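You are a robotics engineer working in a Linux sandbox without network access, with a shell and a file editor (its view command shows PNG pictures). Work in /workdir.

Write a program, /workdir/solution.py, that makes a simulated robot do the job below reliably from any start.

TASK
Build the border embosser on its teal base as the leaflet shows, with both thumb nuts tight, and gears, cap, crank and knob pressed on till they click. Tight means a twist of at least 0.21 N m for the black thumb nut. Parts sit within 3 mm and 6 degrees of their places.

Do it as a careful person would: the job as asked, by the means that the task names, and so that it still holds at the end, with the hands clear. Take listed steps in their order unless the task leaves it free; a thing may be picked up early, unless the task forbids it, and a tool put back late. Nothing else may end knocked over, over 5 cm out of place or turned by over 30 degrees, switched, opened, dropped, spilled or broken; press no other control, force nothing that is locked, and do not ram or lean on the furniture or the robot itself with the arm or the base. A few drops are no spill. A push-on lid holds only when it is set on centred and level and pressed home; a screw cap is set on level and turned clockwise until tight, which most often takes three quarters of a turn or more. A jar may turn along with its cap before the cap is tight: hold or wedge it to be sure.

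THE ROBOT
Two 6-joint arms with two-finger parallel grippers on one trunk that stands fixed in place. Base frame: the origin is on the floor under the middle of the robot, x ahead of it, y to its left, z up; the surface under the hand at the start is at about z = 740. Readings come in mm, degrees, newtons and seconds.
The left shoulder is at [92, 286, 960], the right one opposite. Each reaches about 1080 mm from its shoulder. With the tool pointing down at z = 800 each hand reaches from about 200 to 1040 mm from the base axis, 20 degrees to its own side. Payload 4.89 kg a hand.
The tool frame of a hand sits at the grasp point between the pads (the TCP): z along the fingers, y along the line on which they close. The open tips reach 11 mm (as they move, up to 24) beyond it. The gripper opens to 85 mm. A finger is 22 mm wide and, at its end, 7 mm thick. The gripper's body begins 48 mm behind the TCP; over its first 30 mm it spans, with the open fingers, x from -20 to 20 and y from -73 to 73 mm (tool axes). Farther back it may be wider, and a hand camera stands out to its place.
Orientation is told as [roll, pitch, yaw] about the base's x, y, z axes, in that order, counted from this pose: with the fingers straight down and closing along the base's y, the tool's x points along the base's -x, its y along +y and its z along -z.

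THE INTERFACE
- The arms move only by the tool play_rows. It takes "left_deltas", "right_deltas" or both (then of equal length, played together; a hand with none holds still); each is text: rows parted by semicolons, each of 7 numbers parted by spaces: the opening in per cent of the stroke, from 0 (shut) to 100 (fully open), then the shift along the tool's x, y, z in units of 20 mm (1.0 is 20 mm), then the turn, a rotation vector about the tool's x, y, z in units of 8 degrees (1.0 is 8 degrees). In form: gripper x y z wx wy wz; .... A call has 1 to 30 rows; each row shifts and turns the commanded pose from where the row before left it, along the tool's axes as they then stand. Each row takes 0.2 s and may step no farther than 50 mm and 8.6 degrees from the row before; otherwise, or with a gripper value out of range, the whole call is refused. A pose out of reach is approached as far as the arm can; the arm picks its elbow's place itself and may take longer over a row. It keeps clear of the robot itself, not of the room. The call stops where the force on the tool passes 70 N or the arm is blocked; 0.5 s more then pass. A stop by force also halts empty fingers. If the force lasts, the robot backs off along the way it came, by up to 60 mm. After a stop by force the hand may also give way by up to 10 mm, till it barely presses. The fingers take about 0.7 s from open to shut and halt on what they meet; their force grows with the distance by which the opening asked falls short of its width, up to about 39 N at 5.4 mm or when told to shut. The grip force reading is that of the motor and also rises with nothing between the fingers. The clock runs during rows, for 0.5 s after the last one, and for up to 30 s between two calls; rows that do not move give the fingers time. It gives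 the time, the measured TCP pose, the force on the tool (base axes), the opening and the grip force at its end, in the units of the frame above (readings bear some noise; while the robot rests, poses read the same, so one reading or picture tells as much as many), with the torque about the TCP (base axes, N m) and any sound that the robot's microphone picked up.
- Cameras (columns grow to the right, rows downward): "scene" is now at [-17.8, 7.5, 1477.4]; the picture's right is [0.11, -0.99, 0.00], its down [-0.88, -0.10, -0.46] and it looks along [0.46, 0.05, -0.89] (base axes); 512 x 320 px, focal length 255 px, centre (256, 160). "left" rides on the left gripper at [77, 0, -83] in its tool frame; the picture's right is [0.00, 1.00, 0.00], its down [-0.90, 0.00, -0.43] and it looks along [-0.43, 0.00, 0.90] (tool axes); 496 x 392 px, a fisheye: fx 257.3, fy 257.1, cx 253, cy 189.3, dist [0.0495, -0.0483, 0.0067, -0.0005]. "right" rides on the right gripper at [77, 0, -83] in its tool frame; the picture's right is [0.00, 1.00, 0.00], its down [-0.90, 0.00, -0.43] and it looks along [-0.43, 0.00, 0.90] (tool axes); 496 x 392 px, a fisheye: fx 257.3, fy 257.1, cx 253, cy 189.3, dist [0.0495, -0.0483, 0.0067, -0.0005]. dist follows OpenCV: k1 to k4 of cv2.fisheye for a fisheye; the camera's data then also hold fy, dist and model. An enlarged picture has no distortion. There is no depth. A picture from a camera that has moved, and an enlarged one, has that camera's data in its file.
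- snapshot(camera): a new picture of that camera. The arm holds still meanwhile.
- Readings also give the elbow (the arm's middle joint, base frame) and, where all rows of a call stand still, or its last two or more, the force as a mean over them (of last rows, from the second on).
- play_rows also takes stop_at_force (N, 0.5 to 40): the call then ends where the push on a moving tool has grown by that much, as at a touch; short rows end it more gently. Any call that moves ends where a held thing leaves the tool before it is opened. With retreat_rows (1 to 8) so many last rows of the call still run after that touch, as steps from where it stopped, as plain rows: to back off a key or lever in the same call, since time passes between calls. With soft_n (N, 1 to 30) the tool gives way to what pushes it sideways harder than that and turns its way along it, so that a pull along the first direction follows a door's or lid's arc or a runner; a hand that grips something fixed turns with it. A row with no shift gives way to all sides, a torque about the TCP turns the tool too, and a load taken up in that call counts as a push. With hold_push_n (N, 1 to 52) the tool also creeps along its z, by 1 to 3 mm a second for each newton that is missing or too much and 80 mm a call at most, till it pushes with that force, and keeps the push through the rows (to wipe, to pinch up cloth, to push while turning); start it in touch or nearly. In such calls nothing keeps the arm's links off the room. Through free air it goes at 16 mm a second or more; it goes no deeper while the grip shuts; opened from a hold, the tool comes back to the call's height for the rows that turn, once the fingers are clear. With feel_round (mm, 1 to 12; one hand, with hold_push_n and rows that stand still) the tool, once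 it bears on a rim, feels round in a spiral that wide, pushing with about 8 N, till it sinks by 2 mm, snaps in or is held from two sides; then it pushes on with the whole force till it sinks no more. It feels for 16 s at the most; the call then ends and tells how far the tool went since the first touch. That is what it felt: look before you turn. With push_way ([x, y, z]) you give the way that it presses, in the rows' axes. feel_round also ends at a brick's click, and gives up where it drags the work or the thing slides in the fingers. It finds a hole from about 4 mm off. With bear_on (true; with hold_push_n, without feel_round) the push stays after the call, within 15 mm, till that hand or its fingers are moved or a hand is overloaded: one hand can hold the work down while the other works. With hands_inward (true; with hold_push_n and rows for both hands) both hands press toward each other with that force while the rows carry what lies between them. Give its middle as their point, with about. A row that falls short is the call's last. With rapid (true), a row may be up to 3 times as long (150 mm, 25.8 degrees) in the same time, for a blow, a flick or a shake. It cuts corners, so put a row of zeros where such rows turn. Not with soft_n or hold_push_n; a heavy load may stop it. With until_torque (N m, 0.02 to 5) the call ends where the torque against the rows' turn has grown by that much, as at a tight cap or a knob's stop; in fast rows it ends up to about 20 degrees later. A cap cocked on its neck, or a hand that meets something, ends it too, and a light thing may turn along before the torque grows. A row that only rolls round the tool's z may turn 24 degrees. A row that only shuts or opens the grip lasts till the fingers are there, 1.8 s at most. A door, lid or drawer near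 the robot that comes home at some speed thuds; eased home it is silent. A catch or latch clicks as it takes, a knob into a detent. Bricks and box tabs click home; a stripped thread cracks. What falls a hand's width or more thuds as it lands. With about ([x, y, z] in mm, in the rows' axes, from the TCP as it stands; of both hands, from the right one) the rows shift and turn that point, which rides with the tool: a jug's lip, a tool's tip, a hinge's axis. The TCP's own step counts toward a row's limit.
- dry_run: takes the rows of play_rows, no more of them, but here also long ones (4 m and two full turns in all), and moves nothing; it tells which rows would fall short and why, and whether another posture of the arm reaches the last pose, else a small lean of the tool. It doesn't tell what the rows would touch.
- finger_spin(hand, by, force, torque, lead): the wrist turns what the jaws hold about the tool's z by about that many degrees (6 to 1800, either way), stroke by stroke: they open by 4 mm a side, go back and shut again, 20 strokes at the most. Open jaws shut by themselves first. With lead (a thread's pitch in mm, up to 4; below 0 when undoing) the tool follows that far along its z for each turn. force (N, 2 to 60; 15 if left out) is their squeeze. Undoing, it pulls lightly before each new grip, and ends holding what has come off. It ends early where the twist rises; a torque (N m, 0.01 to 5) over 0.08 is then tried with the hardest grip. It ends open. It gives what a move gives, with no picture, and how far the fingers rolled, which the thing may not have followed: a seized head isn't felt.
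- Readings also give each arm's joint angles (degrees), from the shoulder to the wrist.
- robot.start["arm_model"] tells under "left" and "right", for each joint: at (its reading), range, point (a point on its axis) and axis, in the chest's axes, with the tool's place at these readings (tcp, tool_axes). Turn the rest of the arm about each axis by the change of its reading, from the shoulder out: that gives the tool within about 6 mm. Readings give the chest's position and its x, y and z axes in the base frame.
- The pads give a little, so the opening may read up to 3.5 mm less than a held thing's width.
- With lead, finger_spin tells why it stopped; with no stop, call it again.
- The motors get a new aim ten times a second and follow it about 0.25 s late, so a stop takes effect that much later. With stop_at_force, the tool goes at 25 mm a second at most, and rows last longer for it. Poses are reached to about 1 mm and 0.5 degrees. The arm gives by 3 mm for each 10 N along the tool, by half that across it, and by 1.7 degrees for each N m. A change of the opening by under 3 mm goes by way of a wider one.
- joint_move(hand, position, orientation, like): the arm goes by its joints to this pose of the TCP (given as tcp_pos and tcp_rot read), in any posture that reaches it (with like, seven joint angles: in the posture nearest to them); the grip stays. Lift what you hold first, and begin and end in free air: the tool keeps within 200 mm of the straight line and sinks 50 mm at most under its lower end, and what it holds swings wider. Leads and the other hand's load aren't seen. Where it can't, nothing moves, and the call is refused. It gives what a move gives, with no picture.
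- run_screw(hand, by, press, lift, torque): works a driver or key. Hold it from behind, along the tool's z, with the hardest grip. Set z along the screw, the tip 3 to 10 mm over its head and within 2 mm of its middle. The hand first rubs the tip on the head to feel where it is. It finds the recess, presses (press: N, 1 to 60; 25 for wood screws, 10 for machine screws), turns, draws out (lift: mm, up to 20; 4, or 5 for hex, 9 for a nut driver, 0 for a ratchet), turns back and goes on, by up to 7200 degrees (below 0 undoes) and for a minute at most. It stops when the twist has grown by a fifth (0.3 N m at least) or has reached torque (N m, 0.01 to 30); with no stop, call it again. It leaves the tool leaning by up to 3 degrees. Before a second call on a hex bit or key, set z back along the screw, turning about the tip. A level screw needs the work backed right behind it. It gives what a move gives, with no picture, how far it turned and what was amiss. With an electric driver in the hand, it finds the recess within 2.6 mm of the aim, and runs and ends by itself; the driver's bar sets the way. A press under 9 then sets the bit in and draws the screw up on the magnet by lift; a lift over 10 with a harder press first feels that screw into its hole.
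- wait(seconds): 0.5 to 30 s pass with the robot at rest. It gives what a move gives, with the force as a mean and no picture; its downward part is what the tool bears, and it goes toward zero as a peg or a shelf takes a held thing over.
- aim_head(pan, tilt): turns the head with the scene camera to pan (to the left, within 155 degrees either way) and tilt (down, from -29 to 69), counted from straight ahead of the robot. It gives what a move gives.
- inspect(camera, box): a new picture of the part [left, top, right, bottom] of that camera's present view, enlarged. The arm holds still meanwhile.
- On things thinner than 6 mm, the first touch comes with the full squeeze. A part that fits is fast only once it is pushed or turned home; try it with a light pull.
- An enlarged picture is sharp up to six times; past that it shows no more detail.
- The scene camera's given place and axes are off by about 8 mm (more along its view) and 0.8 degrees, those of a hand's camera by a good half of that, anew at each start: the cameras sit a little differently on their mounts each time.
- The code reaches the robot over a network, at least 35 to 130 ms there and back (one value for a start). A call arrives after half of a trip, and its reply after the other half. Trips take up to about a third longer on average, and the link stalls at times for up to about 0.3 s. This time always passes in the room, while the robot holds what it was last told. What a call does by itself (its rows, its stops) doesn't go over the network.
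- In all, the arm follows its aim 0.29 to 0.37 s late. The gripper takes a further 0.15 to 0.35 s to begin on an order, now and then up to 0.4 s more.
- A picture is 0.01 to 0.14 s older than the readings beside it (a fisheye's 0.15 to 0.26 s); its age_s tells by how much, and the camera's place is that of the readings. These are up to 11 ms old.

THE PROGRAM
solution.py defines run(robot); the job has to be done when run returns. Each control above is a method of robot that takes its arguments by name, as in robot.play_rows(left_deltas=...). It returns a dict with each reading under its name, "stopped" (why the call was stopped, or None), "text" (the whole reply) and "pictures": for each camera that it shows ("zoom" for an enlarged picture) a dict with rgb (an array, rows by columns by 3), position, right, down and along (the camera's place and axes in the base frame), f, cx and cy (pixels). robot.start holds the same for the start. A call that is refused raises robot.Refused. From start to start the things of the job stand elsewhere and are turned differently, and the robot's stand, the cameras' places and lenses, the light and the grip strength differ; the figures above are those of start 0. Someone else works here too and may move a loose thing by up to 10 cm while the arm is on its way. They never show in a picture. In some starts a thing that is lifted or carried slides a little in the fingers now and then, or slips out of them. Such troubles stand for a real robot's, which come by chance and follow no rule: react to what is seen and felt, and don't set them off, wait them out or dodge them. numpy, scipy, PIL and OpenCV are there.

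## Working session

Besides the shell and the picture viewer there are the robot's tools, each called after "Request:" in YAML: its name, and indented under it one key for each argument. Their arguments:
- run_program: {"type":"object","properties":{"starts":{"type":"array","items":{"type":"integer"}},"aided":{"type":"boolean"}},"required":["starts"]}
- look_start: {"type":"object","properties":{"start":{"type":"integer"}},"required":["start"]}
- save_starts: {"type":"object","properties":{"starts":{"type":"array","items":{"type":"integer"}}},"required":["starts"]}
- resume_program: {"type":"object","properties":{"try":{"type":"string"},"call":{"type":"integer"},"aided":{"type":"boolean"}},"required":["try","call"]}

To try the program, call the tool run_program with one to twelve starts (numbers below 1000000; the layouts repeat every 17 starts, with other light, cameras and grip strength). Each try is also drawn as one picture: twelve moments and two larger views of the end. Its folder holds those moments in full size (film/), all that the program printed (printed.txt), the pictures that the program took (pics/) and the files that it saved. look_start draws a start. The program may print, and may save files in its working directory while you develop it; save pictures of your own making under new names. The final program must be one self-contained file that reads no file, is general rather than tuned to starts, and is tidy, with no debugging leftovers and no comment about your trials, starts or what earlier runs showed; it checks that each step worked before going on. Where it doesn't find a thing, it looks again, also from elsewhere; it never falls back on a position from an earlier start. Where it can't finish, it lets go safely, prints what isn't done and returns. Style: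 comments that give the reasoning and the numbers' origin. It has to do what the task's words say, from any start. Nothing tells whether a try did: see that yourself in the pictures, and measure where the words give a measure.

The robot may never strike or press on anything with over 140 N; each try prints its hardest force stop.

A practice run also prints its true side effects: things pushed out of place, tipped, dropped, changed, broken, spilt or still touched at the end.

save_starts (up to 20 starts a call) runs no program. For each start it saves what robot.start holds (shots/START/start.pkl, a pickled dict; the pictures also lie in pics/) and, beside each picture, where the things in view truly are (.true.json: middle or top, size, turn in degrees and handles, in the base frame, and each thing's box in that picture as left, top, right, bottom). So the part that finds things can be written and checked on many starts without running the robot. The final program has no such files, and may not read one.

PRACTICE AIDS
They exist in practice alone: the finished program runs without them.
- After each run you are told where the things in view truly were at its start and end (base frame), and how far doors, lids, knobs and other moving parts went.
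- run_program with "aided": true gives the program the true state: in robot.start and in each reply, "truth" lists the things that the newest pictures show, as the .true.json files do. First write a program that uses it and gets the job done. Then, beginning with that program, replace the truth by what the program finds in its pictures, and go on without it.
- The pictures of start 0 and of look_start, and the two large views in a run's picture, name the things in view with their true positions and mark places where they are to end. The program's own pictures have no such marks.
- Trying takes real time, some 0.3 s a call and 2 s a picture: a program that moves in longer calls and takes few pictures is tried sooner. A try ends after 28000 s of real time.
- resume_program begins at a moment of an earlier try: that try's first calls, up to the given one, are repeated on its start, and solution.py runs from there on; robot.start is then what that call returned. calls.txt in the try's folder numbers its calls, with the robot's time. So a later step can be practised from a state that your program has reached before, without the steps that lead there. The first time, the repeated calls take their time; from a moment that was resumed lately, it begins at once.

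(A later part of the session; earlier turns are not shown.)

```bash
cd /workdir && cat src/40_arm.py src/50_moves.py
```

```text
# ---------------------------------------------------------------------------------------------
# The arms
# ---------------------------------------------------------------------------------------------

DOWN = np.diag([-1.0, 1.0, -1.0])  # the tool's axes at roll, pitch and yaw 0
STROKE = 85.0
CAMERA = Pose(turn(-25.56 * Y) @ turn(90 * Z), (77, 0, -83))  # as given, in the tool's frame


def tool_axes(yaw, pitch=0.0, roll=0.0):
    return Rotation.from_euler("xyz", [roll, pitch, yaw], degrees=True).as_matrix() @ DOWN


def tool_yaw(tool):
    return Rotation.from_matrix(tool.R @ DOWN).as_euler("xyz", degrees=True)[2]


def tip_depth(width):
    """How far the tips reach beyond the TCP: they swing on 57 mm links, 11 mm when open."""
    return 24.2 - 57.15 + np.sqrt(57.15 ** 2 - (width / 2 - 6) ** 2)


def finger_bodies(tool, width):
    """The fingers, as far as they can block the hand camera's view."""
    tip, solids = tip_depth(width), []
    for side in (1, -1):
        for x, inner, outer, z0, z1 in ((11.5, -0.2, 7.5, -38, 0.3), (9, 0, 14, -38, -6),
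                                        (20, -1, 34, -75, -37)):
            y0, y1 = sorted(side * (width / 2 + y) for y in (inner, outer))
            solids.append(box(-x, x, y0, y1, tip + z0, tip + z1, outline=False))
    return [Body(Shape(solids), tool)]


def hand_balls(width, fine):
    """Balls (x, y, z, radius) in the tool's frame that cover the gripper at this opening."""
    tip, half = tip_depth(width), width / 2
    balls = [(0, 0, z, 39) for z in (-125, -150, -175)]
    balls += [(-42, 0, -94, 22), (-42, 0, -110, 22), (81, 0, -99, 23), (52, 0, -113, 10)]
    balls += [(0, y, z, 24) for y, z in ((0, -70), (20, -85), (-20, -85))]
    elbow = np.array([66 + 0.11 * width, -68 - 0.0025 * width ** 2])
    for side in (1, -1):
        knuckle = np.array([half + 16, tip - 52])
        for share in (0, 0.33, 0.66, 1):
            y, z = knuckle + share * (elbow - (10, 0) - knuckle)
            balls += [(x, side * y, z, 13) for x in (-8, 8)]
        balls += [(x, side * (half + 6), tip - 46, 8) for x in (-9, 9)]
        if not fine:
            balls += [(x, side * (half + 6), tip - z, 9) for x in (-4, 4) for z in (6, 18, 30)]
            continue
        for y in (1.5, 5.5):
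            rim = [(x, 1.5) for x in (-7, -3.5, 0, 3.5, 7)] + [(x, 2.6) for x in (-8.9, 8.9)]
            rim += [(x, z) for x in (-9.5, 9.5) for z in (5, 9, 13, 18, 23, 29, 35)]
            balls += [(x, side * (half + y), tip - z, 1.5) for x, z in rim]
        balls += [(x, side * (half + 3.5), tip - z, 3.5) for x in (-4, 4) for z in (6, 12, 19, 26, 33)]
        balls += [(x, side * (half + 10), tip - z, 3.7) for x in (-4.5, 0, 4.5)
                  for z in (10, 15, 21, 27, 34)]
    return np.array(balls, float)


def clearance(points, radii, bodies, enough=30.0):
    """For each row of balls, the least gap to any of the bodies, counted up to enough."""
    rows, flat = len(points), points.reshape(-1, 3)
    radii = np.broadcast_to(radii, points.shape[:2]).ravel()
    gaps = np.full(len(flat), enough)
    low, high = flat.min(0), flat.max(0)
    for body in bodies:
        corners = body.pose(body.shape.hull)
        lo, hi = corners.min(0) - enough, corners.max(0) + enough
        if (lo > high + radii.max()).any() or (hi < low - radii.max()).any():
            continue
        near = np.flatnonzero((np.maximum(lo - flat, flat - hi).max(1) < radii))
        if len(near):
            gap = body.shape.distance(body.pose.local(flat[near])) - radii[near]
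            gaps[near] = np.minimum(gaps[near], gap)
    return gaps.reshape(rows, -1).min(1)


def stacked(poses):
    return np.array([p.R for p in poses]), np.array([p.t for p in poses])


def placed(poses, points):
    R, t = stacked(poses)
    return np.einsum("nij,mj->nmi", R, points) + t[:, None]


def blend(a, b, step, angle, long_way=False):
    """Poses from a (left out) to b. Roll, pitch and yaw change evenly, so that the tool never
    tilts farther than at either end."""
    start, end = (Rotation.from_matrix(p.R @ DOWN).as_euler("xyz", degrees=True) for p in (a, b))
    change = wrap(end - start)
    if long_way:
        change[2] -= 360 * np.sign(change[2])
    n = max(1, int(np.ceil(max(np.linalg.norm(b.t - a.t) / step, abs(change).sum() / angle))))
    shares = np.arange(1, n + 1)[:, None] / n
    turns = Rotation.from_euler("xyz", start + shares * change, degrees=True).as_matrix() @ DOWN
    return [Pose(R, t) for R, t in zip(turns, a.t + shares * (b.t - a.t))]


class Arm:
    # Links, from the robot's arm model: upper arm, forearm, the wrist's offset to the side,
    # its second link, and from there to the TCP.
    UPPER, FORE, SIDE, WRIST, TOOL = 425.0, 392.2, 134.0, 100.0, 242.0

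    def __init__(self, robot, side):
        self.robot, self.side, self.sign = robot, side, 1 if side == "left" else -1
        self.reply = robot.start
        self.root = (np.array(robot.start["chest position"])
                     + robot.start["arm_model"][side]["point"][0])
        self.other = None
        self.aim = None  # the commanded place of the TCP, if it is known
        self.opening = STROKE
        self.load = None  # the part in the hand, in the tool's frame
        self.grasp = None  # how it was meant to be held
        self.clicked = False
        self.kit = Pose()  # the kit's frame in this arm's readings
        self.lean = np.eye(3)  # the readings' error in orientation
        self.mount = np.zeros(6)  # the error of the camera's mount: shift and turn
        self.bias = np.zeros(3)  # the TCP as it reads, less where the camera's data put it
        self.gain = np.ones(3)  # takes out the camera's colour cast

    def reading(self, name):
        return np.array(self.reply[f"{self.side}_{name}"], float)

    @property
    def raw_pose(self):
        roll, pitch, yaw = self.reading("tcp_rot")
        return Pose(tool_axes(yaw, pitch, roll), self.reading("tcp_pos"))

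    @property
    def pose(self):
        raw = self.raw_pose
        return self.kit.inverse() @ Pose(self.lean @ raw.R, raw.t)

    @property
    def aimed_at(self):
        """Where the next rows count from. The hand stops at random some 0.5 mm from its aim, so
        the aim is kept track of, and drawn only part of the way to where the hand is."""
        at = self.pose.t
        if self.aim is None or np.linalg.norm(self.aim - at) > 3:
            return at
        return at + 0.7 * (self.aim - at)

    @property
    def home(self):
        """Where it waits while the other arm works: high above its own side."""
        return self.kit.inverse() @ Pose(DOWN, self.root + (390, self.sign * 20, 200))

    @property
    def width(self):
        return float(self.reading("width"))

    @property
    def force(self):
        return self.reading("contact_force") @ self.kit.R

    def posture(self, poses):
        """For each tool pose: whether the arm takes it well within its joints' ranges, the
        wrist's roll, and balls that cover the links."""
        R, t = stacked(poses)
        root, z = self.kit.local(self.root), R[:, :, 2]
        wrist = t - self.TOOL * z - root
        far = np.maximum(np.hypot(wrist[:, 0], wrist[:, 1]), self.SIDE + 1)
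        swing = np.arctan2(wrist[:, 1], wrist[:, 0]) + self.sign * np.arcsin(self.SIDE / far)
        out = np.stack([np.cos(swing), np.sin(swing), 0 * swing], 1)
        across = np.cross(Z, out)
        link = np.cross(z, across)
        bend = np.linalg.norm(link, axis=1)
        link = unit(link)
        end = wrist - self.WRIST * link
        r, h = (end * out).sum(1), end[:, 2]
        cosine = (r * r + h * h - self.UPPER ** 2 - self.FORE ** 2) / (2 * self.UPPER * self.FORE)
        fold = np.arccos(np.clip(cosine, -1, 1))
        lift = np.arctan2(r, h) - np.arctan2(self.FORE * np.sin(fold),
                                             self.UPPER + self.FORE * cosine)
        pitch = np.degrees(lift + fold + np.arctan2(link[:, 2], (link * out).sum(1)))
        roll = np.degrees(np.arctan2((R[:, :, 0] * np.cross(z, link)).sum(1),
                                     -(R[:, :, 0] * link).sum(1)))
        # The ranges of the arm model, less a margin; near bend 0 the wrist would whirl round.
        fine = ((np.degrees(fold) > 15) & (np.degrees(fold) < 157) & (np.degrees(lift) > -85)
                & (pitch > -55) & (pitch < 260) & (abs(roll) < 168) & (bend > 0.4) & (r > 60))
        elbow = self.UPPER * (np.sin(lift)[:, None] * out + np.cos(lift)[:, None] * Z)
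        inward = -self.sign * across
        first = end - (self.SIDE - 7) * inward
        balls = [(0 * out, 70), (70 * inward, 65), (elbow + 20 * inward, 60)]
        balls += [(s * elbow + 138 * inward, 60 + 6 * abs(2 * s - 1)) for s in np.linspace(0, 1, 7)]
        balls += [(elbow + 7 * inward + s * (first - elbow - 7 * inward), 48)
                  for s in np.linspace(0, 1, 8)]
        balls += [(first + 60 * inward, 46), (end, 46), (end - 20 * link, 44),
                  (wrist - 50 * link, 44), (wrist, 46), (wrist - 20 * z, 44), (wrist + 40 * z, 41)]
        return (fine, roll, np.stack([b[0] for b in balls], 1) + root,
                np.array([b[1] for b in balls], float))

    def balls(self, poses, width, fine=False):
        """Whether each pose is in reach, the wrist's roll, and balls for the links and hand."""
        ok, roll, links, radii = self.posture(poses)
        hand = hand_balls(width, fine)
        return (ok, roll, np.concatenate([links, placed(poses, hand[:, :3])], 1),
                np.concatenate([radii, hand[:, 3]]))

    def reachable(self, poses):
        """Whether each pose is in reach and clear of the other arm and of the head's pillar."""
        ok, roll, points, radii = self.balls(poses, 60)
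        _, _, others, other_radii = self.other.balls([self.other.home], 60)
        pillar = self.kit.local([(-70, 0, z) for z in range(700, 1551, 60)])
        others = np.concatenate([others[0], pillar])
        other_radii = np.concatenate([other_radii, np.full(len(pillar), 75)])
        squares = ((points ** 2).sum(2)[..., None] - 2 * points @ others.T + (others ** 2).sum(1))
        gaps = np.sqrt(np.maximum(squares, 0)) - radii[:, None] - other_radii
        # The hand must also keep off its own arm's shoulder and upper arm (the first ten balls).
        own = (np.linalg.norm(points[:, 20:, None] - points[:, None, :10], axis=3)
               - radii[20:, None] - radii[:10])
        return ok & (gaps.min((1, 2)) > 15) & (own.min((1, 2)) > 5), roll

    def call(self, control, **arguments):
        try:
            reply = getattr(self.robot, control)(**arguments)
        except self.robot.Refused as refusal:
            raise Trouble(f"{control} was refused: {refusal}") from None
        self.reply = self.other.reply = reply
        self.aim = None
        heard = [line for line in reply["text"].splitlines() if line.startswith("heard")]
        self.clicked |= any("snap" in line or "click" in line for line in heard)
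        if heard: note("    ", heard)
        return reply

    def play(self, path, opening=None, rest=0, **options):
        """Plays the poses as rows, then rest rows that stand still. Gives why it stopped."""
        if opening is not None:
            self.opening = opening
        grip = 100 * np.clip(self.opening / STROKE, 0, 1)
        rows, at = [], Pose(self.pose.R, self.aimed_at)
        for pose in path:
            step = at.inverse() @ pose
            rows.append([grip, *step.t / 20, *turn_vector(step.R) / 8])
            at = pose
        rows += [[grip, 0, 0, 0, 0, 0, 0]] * rest
        aim = at.t if path else self.aim
        for first in range(0, len(rows), 30):
            text = "; ".join(" ".join(f"{v:.5f}" for v in row) for row in rows[first:first + 30])
            stopped = self.call("play_rows", **{f"{self.side}_deltas": text}, **options)["stopped"]
            if stopped:
                return stopped
        if not options.keys() & {"hold_push_n", "soft_n"}:
            self.aim = aim
        return None

    def line(self, goal, opening=None, rest=0, step=45, **options):
        return self.play(blend(self.pose, goal, step, 8.4), opening, rest, **options)

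    def set_fingers(self, opening):
        self.play([], opening, rest=1)
        self.play([], rest=1)

    def camera_pose(self, picture, raw):
        """Where the hand camera truly was, in the kit's frame."""
        tool = self.lean @ raw.R
        axes = tool @ turn(self.mount[3:]) @ raw.R.T @ given_axes(picture)
        tcp = picture["position"] - raw.R @ CAMERA.t + self.bias
        return self.kit.inverse() @ Pose(axes, tcp + tool @ (CAMERA.t + self.mount[:3]))

    def aimed(self, target, R, distance, off_axis=(0, 0)):
        """The tool's pose from which the camera sees target at these angles right and down."""
        way = CAMERA.R @ unit([*np.tan(np.radians(off_axis)), 1])
        return Pose(R, target - R @ (CAMERA.t + self.mount[:3] + distance * way))

    def look(self, target, size):
        """An enlarged picture, about size mm wide at the target."""
        lens = self.robot.start["pictures"][self.side]
        x, y, z = (self.pose @ CAMERA.shifted(self.mount[:3])).local(target)
        off = np.arctan2(np.hypot(x, y), z)
        middle = (lens["cx"], lens["cy"]) + lens["f"] * off * unit([x, y])
        limit = np.array(lens["rgb"].shape[1::-1])
        half = np.clip(lens["f"] * np.arctan(size / 2 / np.linalg.norm([x, y, z])), 30, 150)
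        middle = np.clip(middle, 40, limit - 40)
        lo, hi = np.maximum(middle - half, 0), np.minimum(middle + half, limit)
        picture = self.robot.inspect(camera=self.side, box=[*map(float, lo), *map(float, hi)])
        picture, raw = picture["pictures"]["zoom"], self.raw_pose
        view = View(picture, self.camera_pose(picture, raw), self.gain,
                    finger_bodies(self.pose, self.width))
        view.picture, view.raw, view.side, view.width = picture, raw, self.side, self.width
        return view


# ---------------------------------------------------------------------------------------------
# Getting about
# ---------------------------------------------------------------------------------------------

def gaps_along(arm, poses, width, bodies, load=None, fine=False, enough=30.0):
    """The least gap at each pose between the bodies and the arm with its load."""
    _, _, points, radii = arm.balls(poses, width, fine)
    if load:
        # Leave room below the load, in case it slides down in the fingers.
        skin = placed(poses, load.pose(load.shape.skin))
        points = np.concatenate([points, skin, skin - 10 * Z], 1)
        radii = np.concatenate([radii, np.zeros(2 * skin.shape[1])])
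    return clearance(points, radii, bodies, enough)


def find_path(arm, goal, width, bodies):
    """A clear way: straight if it can be, else over the top, else by way of the open room above
    the arm's half of the board. Near its ends it may be as tight as they are."""
    start, load = arm.pose, arm.load
    ends = gaps_along(arm, [start, goal], width, bodies, load)

    def raised(pose, z):
        return pose.shifted(max(z - pose.t[2], 0) * Z)

    def upright(pose, z):
        return Pose(tool_axes(tool_yaw(pose)), raised(pose, z).t)

    routes = [[]] + [[raised(start, z), raised(goal, z)] for z in (100, 130, 165, 210, 270, 350)]
    for x, y, z in ((-70, 90, 270), (-60, 250, 300), (-150, 0, 300), (30, 330, 380)):
        hub = Pose(DOWN, (x, arm.sign * y, z))
        routes += [[hub], [raised(start, z), hub, raised(goal, z)],
                   [raised(start, z - 80), upright(start, z), hub, upright(goal, z),
                    raised(goal, z - 80)]]
    for route, long_way in itertools.product(routes, (False, True)):
        stops = [start, *route, goal]
        legs = [(a, b) for a, b in zip(stops, stops[1:])
                if np.linalg.norm(a.t - b.t) + np.linalg.norm(a.R - b.R) > 1e-3]
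        if not legs:
            return []
        most = np.argmax([np.linalg.norm(a.R - b.R) for a, b in legs])
        path, dense = ([p for k, leg in enumerate(legs)
                        for p in blend(*leg, step, 8.4, long_way and k == most)] for step in (45, 15))
        ok, roll = arm.reachable([start] + dense)
        ok[:np.argmax(ok)] = ok.any()
        if not ok.all() or abs(np.diff(roll)).max() > 60:
            continue
        places = stacked(dense)[1]
        needed = np.minimum.reduce([np.full(len(dense), 18.0)] + [
            gap - 1 + 0.05 * np.linalg.norm(places - end.t, axis=1)
            for gap, end in zip(ends, (start, goal))])
        if (gaps_along(arm, dense, width, bodies, load) >= needed).all():
            return path
    return None


def travel(arm, goal, bodies, opening=None, rest=3):
    """Goes there by a clear way. Three rows of rest let the arm stand still for a picture."""
    width = max(arm.width, opening or 0)
    path = find_path(arm, goal, width, bodies)
    if path is None:
        raise Trouble(f"the {arm.side} hand has no clear way")
    stopped = arm.play(path, opening, rest)
    if stopped or np.linalg.norm(arm.pose.t - goal.t) > 10:
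        raise Trouble(f"the {arm.side} hand did not get there: {stopped}")


def park(arm, bodies):
    if np.linalg.norm(arm.pose.t - arm.home.t) > 20:
        travel(arm, arm.home, bodies, rest=0)


def head_view(robot, picture, frame=None):
    pose = Pose(given_axes(picture), picture["position"])
    return View(picture, frame.inverse() @ pose if frame else pose)


def locate_kit(robot, arms):
    """Finds the kit roughly with the head camera; looks round if it is not in sight."""
    picture = robot.start["pictures"]["scene"]
    for pan, tilt in ((0, 55), (25, 50), (-25, 50), (0, 40), (None, None)):
        # The table's top is at about z = 740, and the arms reach from 200 to 1040 mm ahead.
        kit, match = find_base(head_view(robot, picture), np.array([600, 0, 740 + BASE_TOP]),
                               560, 5, range(-180, 180, 4))
        if match > 0.45:
            for arm in arms:
                arm.kit = kit
            return
        if pan is None:
            raise Trouble("the teal base is not in sight")
        arms[0].call("aim_head", pan=pan, tilt=tilt)
        picture = robot.snapshot(camera="scene")["pictures"]["scene"]


# Before the parts are found, keep above the tallest one, a roller that stands on the board.
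UNKNOWN_PARTS = Body(Shape([box(*TABLE, 0, 124)], step=100))


def match_marks(view):
    """Moves the view's camera till the base's marks fit. Gives their edges, if most are found."""
    points, tangents = BASE_MARKS
    hidden = view.blockers[0].hides(view.eye, points)
    shifts = square_of_shifts(50, 2)
    shift = shifts[edge_support(view, points[~hidden], tangents[~hidden], shifts, 4.0).sum(1).argmax()]
    view.pose = view.pose.shifted(view.pose.R[:, :2] @ -shift * view.pixel_size(BASE_TOP * Z))
    for reach in (10, 7, 5, 3, 2):
        found, normals, contrast = view.find_edges(points, tangents, reach)
        contrast[hidden] = 0
        step = pose_step([(view, reach, points, found, normals, contrast)], BASE_TOP * Z,
                         springs([20] * 3, [5] * 3))
        view.pose = step.inverse() @ view.pose
    miss = abs(((view.project(points) - found) * normals).sum(1))
    use = (miss < 1) & (contrast > 4)
    return (points[use], found[use], normals[use]) if use.mean() > 0.6 else None


def solve_calibration(arm, shots):
    """Sets the arm's kit frame and errors to what fits all shots. Gives the typical miss (px)."""
    arm.bias = np.mean([v.raw.t + v.raw.R @ CAMERA.t - v.picture["position"] for v, _ in shots], 0)
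    # The unknowns and their spreads: the kit's place and yaw, the readings' lean, the mount.
    prior = np.r_[arm.kit.t, arm.kit.yaw, np.zeros(9)]
    spread = np.array([20, 20, 10, 3, 0.15, 0.15, 0.15, 5, 5, 6, 0.5, 0.5, 0.5])

    def errors(x):
        arm.kit, arm.lean, arm.mount = Pose(turn(x[3] * Z), x[:3]), turn(x[4:7]), x[7:]
        rows = [(x - prior) / spread]
        for view, (points, found, normals) in shots:
            view.pose = arm.camera_pose(view.picture, view.raw)
            # The points of one view share its pose's noise, so each counts for little.
            rows.append(0.5 * ((view.project(points) - found) * normals).sum(1))
        return np.concatenate(rows)

    fit = least_squares(errors, prior, loss="soft_l1", f_scale=0.5, x_scale=spread)
    return np.median(abs(errors(fit.x)[len(prior):])) / 0.5


def colour_gain(views):
    """The factors that give the board round the base the colour WOOD."""
    wood = []
    for view in views:
        spots = view.on_level(view.grid(4), BOARD_TOP)
        wood.append(view.rgb[::4, ::4][within(spots, BOARD, 8) & ~within(spots, (-170, 75, -115, 115))])
    return WOOD / np.median(np.concatenate(wood), 0)


def calibrate(arm):
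    """Finds the kit's frame and the errors of the arm's camera from views of the base's top.
    The views differ in turn, tilt, distance and place in the picture, for each of these tells
    one pair of errors apart. Where one is out of reach, the tool leans farther forward."""
    bodies = FIXTURES + [UNKNOWN_PARTS]
    middle, inward, shots = np.array([-6, 0, BASE_TOP]), -arm.sign, []
    for yaw, pitch, distance, off_axis in (
            (0, 15, 380, (0, -10)), (0, 0, 400, (30 * inward, -10)), (0, -25, 285, (0, -8)),
            (0, 0, 400, (-30 * inward, -10)), (85 * inward, 0, 245, (0, -10)),
            (150 * inward, 10, 300, (0, -8)), (-80 * inward, 0, 300, (0, -15))):
        for forward, share in ((0, 1), (10, 0.9), (20, 0.9), (30, 0.9), (40, 0.9)):
            goal = arm.aimed(middle, turn(-forward * Y) @ tool_axes(yaw, pitch),
                             max(share * distance, 245), off_axis)
            if find_path(arm, goal, STROKE, bodies) is not None:
                break
        else:
            continue
        travel(arm, goal, bodies, opening=STROKE)
        view = arm.look(middle, 215 if shots else 330)
        if not shots:
            shift, match = find_base(view, middle, 200, 2, range(-6, 7, 2))
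            if match < 0.4:
                continue
            view.pose = shift.inverse() @ view.pose
        edges = match_marks(view)
        if edges:
            shots.append((view, edges))
            miss = solve_calibration(arm, shots)
    # A good calibration fits to 0.2 px.
    turns = [wrap(view.raw.yaw - shots[0][0].raw.yaw) for view, _ in shots]
    if len(shots) < 4 or miss > 0.5 or np.ptp(turns) < 70:
        raise Trouble(f"the {arm.side} camera could not be calibrated on the base")
    arm.gain = colour_gain([view for view, _ in shots])
    note("calibrated", arm.side, len(shots), miss, arm.kit.t, turn_vector(arm.lean), arm.mount)


def go_and_look(arm, target, size, distance, yaw, bodies, asides):
    """A picture of the target with the hand turned to about this yaw, from one of these angles
    aside (0 is from straight above). Gives None if the arm has no such view."""
    for forward, by, farther, aside in itertools.product(
            (0, 20, -20), (0, 60, -60, 120, -120), (1, 1.3), asides):
        R = turn(forward * Y) @ tool_axes(yaw + by, 10)
        goal = arm.aimed(target, R, distance * farther, (aside, 0 if aside else -15))
        eye, top = goal(CAMERA.t), (target + 8 * Z)[None]
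        if (arm.reachable([goal])[0][0] and gaps_along(arm, [goal], STROKE, bodies)[0] > 15
                and not any(b.hides(eye, top)[0] and b.shape.distance(b.pose.local(top))[0] > 10
                            for b in bodies)
                and find_path(arm, goal, STROKE, bodies) is not None):
            travel(arm, goal, bodies, opening=STROKE)
            return arm.look(target, size)
    return None


def view_pair(arm, target, size, distance, yaw, bodies):
    """Pictures from above and from aside, which together tell heights and tilts."""
    views = [go_and_look(arm, target, size, distance, yaw, bodies, asides)
             for asides in ((0,), (28 * arm.sign, -28 * arm.sign))]
    return [view for view in views if view]
```

```bash
cd /workdir && cat src/60_grasps.py src/65_seats.py src/70_bench.py
```

```text
# ---------------------------------------------------------------------------------------------
# Choosing grasps
# ---------------------------------------------------------------------------------------------

class Grasp:
    """The tool's pose in a part's frame, and how poorly it holds there."""

    def __init__(self, tool, grip):
        self.tool, self.grip, self.width = tool, grip, grip[1]
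        self.slant = round(angle_between(tool.axis, -Z))
        self.cost = 0.0

    def contact(self, face):
        """The points of the grip's face that lie under the pads (22 by 37 mm)."""
        x, _, z = self.tool.local(face).T
        z -= tip_depth(self.width)
        return face[(abs(x) < 10) & (z < -0.4) & (z > -36)]


def spread(lo, hi, step):
    return np.linspace(lo, hi, 1 + int(np.ceil((hi - lo) / step)))


def face_of(grip, steps=(2, 2, 1)):
    return np.array(list(itertools.product(*map(spread, grip[2], grip[3], steps))))


def extent(points):
    return np.linalg.norm(np.ptp(points, axis=0)) if len(points) else 0.0


@cache
def grasps(kind):
    """The ways to hold a part. The longer the line on which it meets the pads, the less it can
    swivel between them."""
    found = {}
    for grip in kind.grips:
        closing, width, lo, hi = grip
        face, spots = face_of(grip), face_of(grip, (14, 14, max(3, (hi[2] - lo[2]) / 6)))
        if closing is not None:
            ways = [closing, -closing]
        else:
            ways = [turn(a * Z) @ Y for a in (range(0, 360, 30) if kind.period else [0])]
        hand, down = hand_balls(width + 1.4, True), -X if closing is Z else -Z
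        for way, angle in itertools.product(ways, range(-165, 181, 15)):
            if closing is Z and not kind.period and angle:
                continue
            R = turn(angle * way) @ np.column_stack([np.cross(way, down), way, down])
            choices = ((0.5, 3, 7), (0, -4, 4)) if angle % 180 else ((1.5, 2.5, 3.5), (0,))
            for spot, depth, off in itertools.product(spots, *choices):
                grasp = Grasp(Pose(R, spot + R @ (off, 0, depth - tip_depth(width))), grip)
                under = grasp.contact(face)
                if extent(under) < 2.9:
                    continue
                lever = np.linalg.norm((under.mean(0) - kind.balance)[:2])
                grasp.cost = 6 / min(extent(under), 30) + 0.03 * lever + 0.03 * abs(off)
                key = (width, angle, *way, *np.round(grasp.tool.t / (2.5 if angle % 180 else 1)))
                if ((key not in found or grasp.cost < found[key].cost) and
                        (kind.shape.distance(grasp.tool(hand[:, :3])) - hand[:, 3]).min() > 0.25):
                    found[key] = grasp
    return list(found.values())


def alike(kind, pose):
    """The poses in which the part fills the same room."""
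    R = pose.R
    if not kind.period and 3 < pose.tilt < 177:
        level = unit(np.cross(Z, pose.axis))
        R = np.column_stack([np.cross(level, pose.axis), level, pose.axis])
    poses = [Pose(R @ turn(a * Z), pose.t) for a in range(0, 360, kind.period or 15)]
    if kind.reversible:
        poses += [p @ Pose(turn(180 * Y), kind.shape.height * Z) for p in poses]
    return poses


def backed(tool, by):
    return tool.shifted(-by * tool.axis)


LEVELS = FIXTURES[:3]
HOVER = 70.0  # from this far back the hand camera has the grasp in the middle of its picture
RELEASE_PLAY = 3.0


def gap_costs(gaps, least, weight):
    return np.where(gaps < least, np.inf, weight / np.maximum(gaps, least))


def first_costs(options, poses, play, bodies):
    """For each grasp and pose of the part, what the tool's tilt and the room at its tips cost."""
    R, t = stacked([grasp.tool for grasp in options])
    turns, places = stacked(poses)
    up = np.einsum("pi,gij->gpj", turns[:, 2], R)
    # The tool should point down, and its two fingers should reach equally far down.
    costs = (np.degrees(np.arccos(np.clip(-up[..., 2], -1, 1))) / 40) ** 2 + 4 * abs(up[..., 1])
    costs[costs > 3.5] = np.inf
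    g, p = np.nonzero(np.isfinite(costs))
    if len(g):
        widths = np.array([grasp.width for grasp in options])
        tips = np.stack([np.stack([x + 0 * widths, side * (widths / 2 + play + 3.5), tip_depth(widths) - 4], 1)
                         for x in (-7, 7) for side in (1, -1)], 1)
        tips = np.einsum("gij,gkj->gki", R, tips) + t[:, None]
        tips = np.einsum("nij,nkj->nki", turns[p], tips[g]) + places[p, None]
        costs[g, p] += gap_costs(clearance(tips, 3.5, bodies, 12), 0.7, 1.0)
    return costs


def hand_costs(arm, tools, costs, width, play, bodies, rise):
    """Adds what it costs to have the whole hand at these poses, where it comes or goes along its
    fingers, open by play on each side, and plumb by rise while shut. Infinite if it cannot."""
    costs = costs.copy()
    open_way = [lambda t, by=by: backed(t, by) for by in (0, 8, 20, 40, HOVER)]
    shut_way = [lambda t, by=by: t.shifted(by * Z) for by in spread(0, rise, 20)]
    live = np.flatnonzero(np.isfinite(costs))
    if not len(live):
        return costs
    ok, roll = arm.reachable([move(tools[k]) for k in live
                              for move in (open_way[0], open_way[-1], shut_way[-1])])
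    costs[live] += np.where(ok.reshape(-1, 3).all(1), 0.4 * (roll[::3] / 120) ** 2, np.inf)
    for group, least, weight in ((LEVELS, 0.5, 0.2), ([b for b in bodies if b not in LEVELS], 0.8, 2.5)):
        live = np.flatnonzero(np.isfinite(costs))
        if len(live):
            gaps = np.min([gaps_along(arm, [move(tools[k]) for k in live for move in way], opening,
                                      group, fine=True, enough=12).reshape(len(live), -1).min(1)
                           for way, opening in ((open_way, width + 2 * play), (shut_way, width))], 0)
            costs[live] += gap_costs(gaps, least, weight)
    return costs


class Plan:
    """An arm takes the part, in one of its alike poses, with the fingers open by play a side."""

    def __init__(self, arm, part, grasp, start, play, cost):
        self.arm, self.part, self.grasp = arm, part, grasp
        self.start, self.play, self.cost = start, play, cost
        self.direct = False


def best_end(arm, grasp, ends, bodies, rise, costs=None):
    """Of the ends, the one where a part so held is best let go, and what that costs."""
    if costs is None:
        costs = first_costs([grasp], ends, RELEASE_PLAY, bodies)[0]
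    costs = hand_costs(arm, [end @ grasp.tool for end in ends], costs, grasp.width, RELEASE_PLAY,
                       bodies, rise)
    return ends[costs.argmin()], costs.min()


def plan_move(arm, part, options, ends, bodies, rise=20):
    """The cheapest plan to bring the part to one of the ends with one of the grasps, or None."""
    starts, best = alike(part.kind, part.pose), None
    giving = first_costs(options, ends, RELEASE_PLAY, bodies)
    # The wider the fingers open round the part, the less a wrong guess of its place matters.
    for play, narrow in ((5, 0), (2.5, 0.7)):
        taking = first_costs(options, starts, play, bodies) + narrow
        least = taking.min(1) + giving.min(1) + [grasp.cost for grasp in options]
        tried, since = Counter(), 0
        for k in np.argsort(least):
            grasp, limit = options[k], best.cost if best else np.inf
            # The first costs leave out at least 0.45 for the gaps round the hand.
            if least[k] + 0.45 >= limit or since > 8:
                break
            # Grasps that differ only in depth mostly fail alike.
            family = (grasp.width, grasp.tool.R.tobytes())
            tried[family] += 1
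            if tried[family] > 4:
                continue
            since += best is not None
            take = hand_costs(arm, [p @ grasp.tool for p in starts], taking[k], grasp.width, play, bodies, 20)
            if np.isfinite(take.min()):
                cost = grasp.cost + take.min() + best_end(arm, grasp, ends, bodies, rise, giving[k])[1]
                if cost < limit:
                    best = Plan(arm, part, grasp, starts[take.argmin()], play, cost)
    return best


def free_spots(arm, near, bodies, count=3):
    """Roomy places on the arm's half of the board, or on the table, not far from near."""
    spots = np.array([(x, arm.sign * y, 0.0) for x in range(-150, 51, 20) for y in range(60, 461, 20)])
    spots[:, 2] = ground(spots)
    spots = spots[(within(spots, BOARD, 30) | ~within(spots, BOARD, -45)) & ~within(spots, BASE, -45)]
    room = clearance((spots + 8 * Z)[:, None], 0, [b for b in bodies if b not in LEVELS], 70)
    worth = np.where(room > 25, room - 0.05 * np.linalg.norm(spots - near, axis=1), -np.inf)
    chosen = []
    while len(chosen) < count and np.isfinite(worth.max()):
        chosen.append(spots[worth.argmax()])
        worth[np.linalg.norm(spots - chosen[-1], axis=1) < 70] = -np.inf
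    return chosen


def rest_poses(kind, rest, spots):
    """The ways to lay a part on one of the spots in this rest."""
    spins = (0, 180) if kind.period != 360 and abs(rest[2, 2]) < 0.99 else (0,)
    return [resting(kind, turn(yaw * Z) @ rest @ turn(spin * Z), spot, spot[2] + 1).pose
            for spot in spots for yaw in range(0, 360, 30) for spin in spins]


# ---------------------------------------------------------------------------------------------
# The leaflet
# ---------------------------------------------------------------------------------------------

class Seat:
    """Where a part belongs.

    gates: the heights above that place at which it has to find a hole or a rod, each with the
        kind of part that the rod belongs to if that can stand askew.
    width: of the grip by which it is put there, if that matters.
    slant: the most that the hand may lean then.
    top: for a part that clicks: how wide the fingers are and how high above the part's underside
        they bear, if they have to press it from above.
    """

    def __init__(self, name, kind, place, gates, yaw=0, width=None, slant=0, top=None):
        self.name, self.kind, self.pose = name, kind, Pose(turn(yaw * Z), place)
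        self.gates = [gate if isinstance(gate, tuple) else (gate, None) for gate in gates]
        self.entry = self.gates[0][0]
        self.width, self.slant, self.top = width, slant, top

    @property
    def ends(self):
        """A little high: a part drops the last bit by itself if the fingertips land first."""
        return [pose.shifted(1.5 * Z) for pose in alike(self.kind, self.pose) if pose.tilt < 90]

    @property
    def grasps(self):
        return [g for g in grasps(self.kind) if g.slant <= self.slant and self.width in (None, g.width)]


# The heights follow from the parts' sizes. Holes and slots in the base are 9 deep; a spacer adds
# 52, the bridge 10, a bush's flange 6, a gear 16 and the crank's hub 25.
BRASS_TOP, BLACK_TOP = 19 + BRASS_ROLLER.shape.height, 19 + BLACK_ROLLER.shape.height
LEFT, RIGHT = SHAFT_Y, -SHAFT_Y
SEATS = [
    Seat("left bush in the base", BUSH, (0, LEFT, 18), [9]),
    Seat("right bush in the base", BUSH, (0, RIGHT, 18), [9]),
    Seat("far guide", GUIDE, (SLOT_X, 0, 18), [9], yaw=90),
    Seat("near guide", GUIDE, (-SLOT_X, 0, 18), [9], yaw=90),
    Seat("brass roller", BRASS_ROLLER, (0, LEFT, 19), [14], slant=60),
    Seat("black roller", BLACK_ROLLER, (0, RIGHT, 19), [14], slant=60),
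    Seat("left spacer", SPACER, (0, POST_Y, 27), [POST_TOP - 27]),
    Seat("right spacer", SPACER, (0, -POST_Y, 27), [POST_TOP - 27]),
    Seat("bridge", BRIDGE, (0, 0, 79),
         [(BRASS_TOP - 79, BRASS_ROLLER), (BLACK_TOP - 79, BLACK_ROLLER), POST_TOP - 79]),
    Seat("left bush in the bridge", BUSH, (0, LEFT, 80), [(BRASS_TOP - 80, BRASS_ROLLER), 9]),
    Seat("right bush in the bridge", BUSH, (0, RIGHT, 80), [(BLACK_TOP - 80, BLACK_ROLLER), 9]),
    Seat("left thumb nut", NUT, (0, POST_Y, 89), [POST_TOP - 89]),
    Seat("right thumb nut", NUT, (0, -POST_Y, 89), [POST_TOP - 89]),
    Seat("orange gear", ORANGE_GEAR, (0, LEFT, 95.5), [BRASS_TOP - 95.5], width=17.6, top=(21, 10)),
    Seat("yellow gear", YELLOW_GEAR, (0, RIGHT, 95.5), [BLACK_TOP - 95.5], width=17.6, top=(21, 10)),
    Seat("cap", CAP, (0, RIGHT, 112.5), [BLACK_TOP - 112.5], top=(0, 12)),
    Seat("crank", CRANK, (0, LEFT, 111), [BRASS_TOP - 111], yaw=-90, width=17.7, top=(0, 25)),
    Seat("knob", KNOB, (0, LEFT - PIN_X, 136), [(16, CRANK)], top=(0, 34.3))]


# ---------------------------------------------------------------------------------------------
# Keeping track of the parts
# ---------------------------------------------------------------------------------------------

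# Patches of 265 mm that cover the board and the table round it, and then the rest of the table.
NEAR_PATCHES = [(-135, 110), (65, 110), (65, 330), (-135, 330)]
FAR_PATCHES = [(-135, 540), (65, 540), (270, 540), (270, 330)]


class Bench:
    """The two arms and what is known of the parts."""

    def __init__(self, robot):
        self.robot = robot
        self.arms = left, right = Arm(robot, "left"), Arm(robot, "right")
        left.other, right.other = right, left
        self.loose = []
        self.built = {}

    def bodies(self, *without):
        return FIXTURES + [p for p in self.loose + list(self.built.values()) if p not in without]

    def arms_for(self, spot):
        return sorted(self.arms, key=lambda arm: -arm.sign * spot[1])

    def use(self, arm):
        park(arm.other, self.bodies())

    def update(self, views, leading, doubted=None):
        """Brings the list of loose parts into line with new pictures."""
        known, guesses = [], []
        for part in self.loose:
            others = self.bodies(part)
            if part is doubted or any(share_in_sight(v, part, others[1:]) > 0.7 for v in leading):
                refit = fit_loose(part, views, others)
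                (known if convincing(refit, 0.7) and part is not doubted else guesses).append(refit)
            else:
                known.append(part)
        kinds = [kind for kind in KINDS if any(s.kind is kind and s not in self.built for s in SEATS)]
        found = find_parts(kinds, leading, views, known + list(self.built.values()), guesses)
        self.loose = known + found
        keep("update", views, None, self, leading, doubted)

    def patch_views(self, arm, patches, yaw=0):
        bodies = self.bodies() + [UNKNOWN_PARTS]
        park(arm.other, bodies)
        return [view_pair(arm, np.array([x, arm.sign * y, 15.0]), 265, 420, yaw, bodies)
                for x, y in patches]

    def take_in(self, pairs):
        self.update([view for pair in pairs for view in pair], [pair[0] for pair in pairs if pair])

    def get_bearings(self):
        locate_kit(self.robot, self.arms)
        pairs = []
        for arm in self.arms:
            park(arm.other, FIXTURES + [UNKNOWN_PARTS])
            calibrate(arm)
            pairs += self.patch_views(arm, NEAR_PATCHES)
        # The bridge has its own rests on the board; the pictures tell whether it is there.
        self.loose = [Part(BRIDGE, Pose(t=(BRIDGE_START_X, 0, 19)))]
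        self.take_in(pairs)
        note("survey", sorted(Counter(p.kind.name for p in self.loose).items()))

    def look_at(self, spot, size, distance, bodies, doubted=None, first=None, yaw=0):
        for arm in [first, first.other] if first else self.arms_for(spot):
            self.use(arm)
            views = view_pair(arm, spot, size, distance, yaw, bodies)
            if views:
                self.update(views, views[:1], doubted)
                return

    def look_round(self, spot):
        """Looks for what was moved from here or fell here."""
        note("look round", spot)
        spot = np.array([np.clip(spot[0], -160, 75), spot[1], 15.0])
        self.look_at(spot, 300, 430, self.bodies() + [UNKNOWN_PARTS])

    def examine(self, part, arm=None, yaw=0):
        """Looks at a part closely. Gives it as it is then seen, or None if it is not there."""
        self.look_at(part.centre, 2 * part.shape.reach + 80, 260, self.bodies(), part, arm, yaw)
        near = [p for p in self.loose if np.linalg.norm(p.centre - part.centre) < 30]
        same = [p for p in near if p.kind is part.kind]
        note("examined", part.kind.name, part.centre, round(part.pose.tilt), [(p.kind.name, p.centre - part.centre, round(p.pose.tilt), round(float(p.sharp), 2), round(float(p.coloured), 2)) for p in near])
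        if not same:
            self.look_round(part.centre)
        return min(same, key=lambda p: np.linalg.norm(p.centre - part.centre), default=None)

    def searches(self):
        """Ever wider searches; yields after each."""
        yield
        needed = Counter(seat.kind for seat in SEATS if seat not in self.built)
        there = Counter(part.kind for part in self.loose)
        for part in sorted(self.loose, key=lambda part: part.sharp):
            if part in self.loose and (there[part.kind] > needed[part.kind] or part.sharp < 0.6):
                self.examine(part)
                yield
        for patches, yaw in ((NEAR_PATCHES, 50), (FAR_PATCHES, 0), (NEAR_PATCHES, -50)):
            for arm in self.arms:
                self.take_in(self.patch_views(arm, patches, yaw))
                yield

    def find(self, kind):
        for _ in self.searches():
            parts = [part for part in self.loose if part.kind is kind]
            if parts:
                return parts
        raise NotFound(f"no {kind.name} is to be seen")

    # -----------------------------------------------------------------------------------------
    # Handling
    # -----------------------------------------------------------------------------------------

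    def plan_aside(self, parts, rests):
        """The best plan to lay one of the parts on a free spot, as nearly upright as can be."""
        for rest in rests:
            plans = [plan_move(arm, part, grasps(part.kind), rest_poses(
                part.kind, rest, free_spots(arm, part.centre, self.bodies(part))), self.bodies(part))
                     for part in parts for arm in self.arms]
            if any(plans):
                return min(filter(None, plans), key=lambda plan: plan.cost)
        return None

    def plan_for(self, seat, parts):
        """The best plan to take one of the parts straight to the seat, else to a better place."""
        plans = [plan_move(arm, part, seat.grasps, seat.ends, self.bodies(part), seat.entry + 6)
                 for part in parts for arm in self.arms]
        if not any(plans):
            return self.plan_aside(parts, seat.kind.rests)
        plan = min(filter(None, plans), key=lambda plan: plan.cost - 2 * plan.part.sharp)
        plan.direct = True
        return plan

    def take(self, plan):
        """Grips the part and lifts it a little."""
        arm, grasp, part = plan.arm, plan.grasp, plan.part
        self.use(arm)
        travel(arm, backed(plan.start @ grasp.tool, HOVER), self.bodies(),
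               opening=min(grasp.width + 2 * plan.play, STROKE))
        # A last look, from where the errors of the camera's mount matter least.
        view = arm.look(part.centre, 2 * part.shape.reach + 40)
        seen = fit(part, [view], self.bodies(part)[1:], springs((0.8, 0.8, 0.2), (0.5, 0.5, 2)), (1.8, 1.2, 0.8, 0.6))
        note("  hover", seen.centre - part.centre, seen.sharp)
        keep("hover", [view], seen)
        if seen.sharp < 0.5 * part.sharp:
            raise Trouble(f"the {part.kind.name} is no longer where it was")
        tool = seen.pose @ part.pose.inverse() @ plan.start @ grasp.tool
        for back, step in ((7, 5), (0, 1.5)):
            if arm.line(backed(tool, back), step=step, stop_at_force=4) and tool.local(arm.pose.t)[2] < -2:
                self.withdraw(arm)
                raise Trouble(f"the fingers met something on the way to the {part.kind.name}")
        arm.set_fingers(0)
        note("  gripped", grasp.width, arm.width, float(arm.reading("gripper_force")), tool.local(arm.pose.t), arm.force)
        if not width_fits(arm, grasp):
            arm.set_fingers(min(max(grasp.width, arm.width) + 2 * plan.play, STROKE))
            self.withdraw(arm)
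            raise Trouble(f"the fingers missed the {part.kind.name}")
        # The pads centre the part across; along them it stays where it lay.
        arm.load = Part(part.kind, grasp.tool.inverse().shifted(-tool.local(arm.pose.t) * (1, 0, 1)))
        arm.grasp = grasp
        self.loose.remove(part)
        arm.line(arm.pose.shifted(25 * Z), step=10, rest=3)
        self.check_load(arm)

    def check_load(self, arm):
        """Looks how the part sits in the fingers. Gives whether it has slid."""
        if not width_fits(arm, arm.grasp):
            raise Trouble(f"the {arm.load.kind.name} has left the grip")
        tool, load = arm.pose, arm.load
        view = arm.look(tool(load.centre) - 6 * Z, min(2 * load.shape.reach + 45, 135))
        part, slid = find_in_hand(view, tool, load, self.bodies()[1:])
        note("  in hand", "SLID" if slid else "", tool.local(part.centre) - load.centre, (turn_vector(part.pose.R @ (tool @ load.pose).R.T) @ tool.R)[1], part.sharp, part.coloured, arm.width)
        keep("hand", [view], Part(load.kind, tool @ load.pose), self)
        if part.sharp > 0.4:
            # The camera tells the slide and the swivel; across, the pads know better.
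            swivel = (turn_vector(part.pose.R @ (tool @ load.pose).R.T) @ tool.R)[1]
            shift = (tool.local(part.centre) - load.centre) * (1, 0, 1)
            load.pose = load.pose.turned(swivel * Y, load.centre).shifted(shift)
        return slid

    def withdraw(self, arm):
        arm.line(backed(arm.pose, 20), step=10)
        arm.line(backed(arm.pose, HOVER - 20), rest=3)

    def let_go(self, arm):
        arm.set_fingers(min(max(arm.width, arm.grasp.width) + 2 * RELEASE_PLAY, STROKE))
        arm.load = None

    def put_aside(self, arm):
        """Lays the part in the hand on a free spot, as nearly upright as the grasp allows."""
        kind, bodies = arm.load.kind, self.bodies()
        spots = free_spots(arm, arm.pose.t, bodies)
        for _ in range(3):
            for rest in kind.rests:
                end, cost = best_end(arm, held(arm), rest_poses(kind, rest, spots), bodies, 20)
                if np.isfinite(cost):
                    break
            else:
                # No rest suits: lay it down as it hangs.
                end = resting(kind, (arm.pose @ arm.load.pose).R, spots[0], spots[0][2] + 1).pose
            note("  aside", end.t, end.tilt, cost)
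            travel(arm, (end @ held(arm).tool).shifted(30 * Z), bodies)
            if not self.check_load(arm):
                break
        tool = end @ held(arm).tool
        if not arm.line(tool.shifted(4 * Z), step=4, stop_at_force=4):
            arm.line(tool.shifted(-4 * Z), step=0.7, stop_at_force=2.5)
        note("  set down", arm.pose.t - tool.t)
        part = Part(kind, arm.pose @ arm.load.pose)
        part.sharp = 1.0
        self.loose.append(part)
        self.let_go(arm)
        self.withdraw(arm)

    def make_room(self, part):
        """Takes away the nearest loose neighbour that can be taken."""
        def gap(other):
            return clearance(part.pose(part.shape.skin)[None], 0, [other], 80)[0]

        for other in sorted((p for p in self.loose if p is not part and gap(p) < 80), key=gap):
            if self.plan_aside([other], other.kind.rests):
                other = self.examine(other)
                plan = other and self.plan_aside([other], other.kind.rests)
                if plan:
                    self.take(plan)
                    self.put_aside(plan.arm)
                return
        raise Trouble(f"the fingers have no room round the {part.kind.name}")

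    def fetch(self, seat):
        """Takes a part in a grasp that suits the seat, and gives the arm that holds it. A part
        that lies on its side or its head is first stood up, a quarter turn at a time."""
        for _ in range(8):
            parts = self.find(seat.kind)
            plan = self.plan_for(seat, parts)
            if plan:
                part = self.examine(plan.part, plan.arm, tool_yaw(plan.start @ plan.grasp.tool))
            else:
                part = self.examine(parts[0])
            if not part:
                continue
            plan = self.plan_for(seat, [part])
            if not plan:
                self.make_room(part)
                continue
            note("plan", plan.arm.side, plan.direct, plan.grasp.width, plan.grasp.slant, plan.grasp.tool.t[2] - tip_depth(plan.grasp.width), plan.play, plan.cost)
            self.take(plan)
            if plan.direct:
                return plan.arm
            self.put_aside(plan.arm)
        raise Trouble(f"no {seat.kind.name} could be stood up")


def width_fits(arm, grasp):
    """The pads give, so the opening reads up to 3.5 mm less than the part's width."""
    return -3.7 < arm.width - grasp.width < 2


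def held(arm):
    """The grasp as the part now sits in the fingers."""
    return Grasp(arm.load.pose.inverse(), arm.grasp.grip)
```

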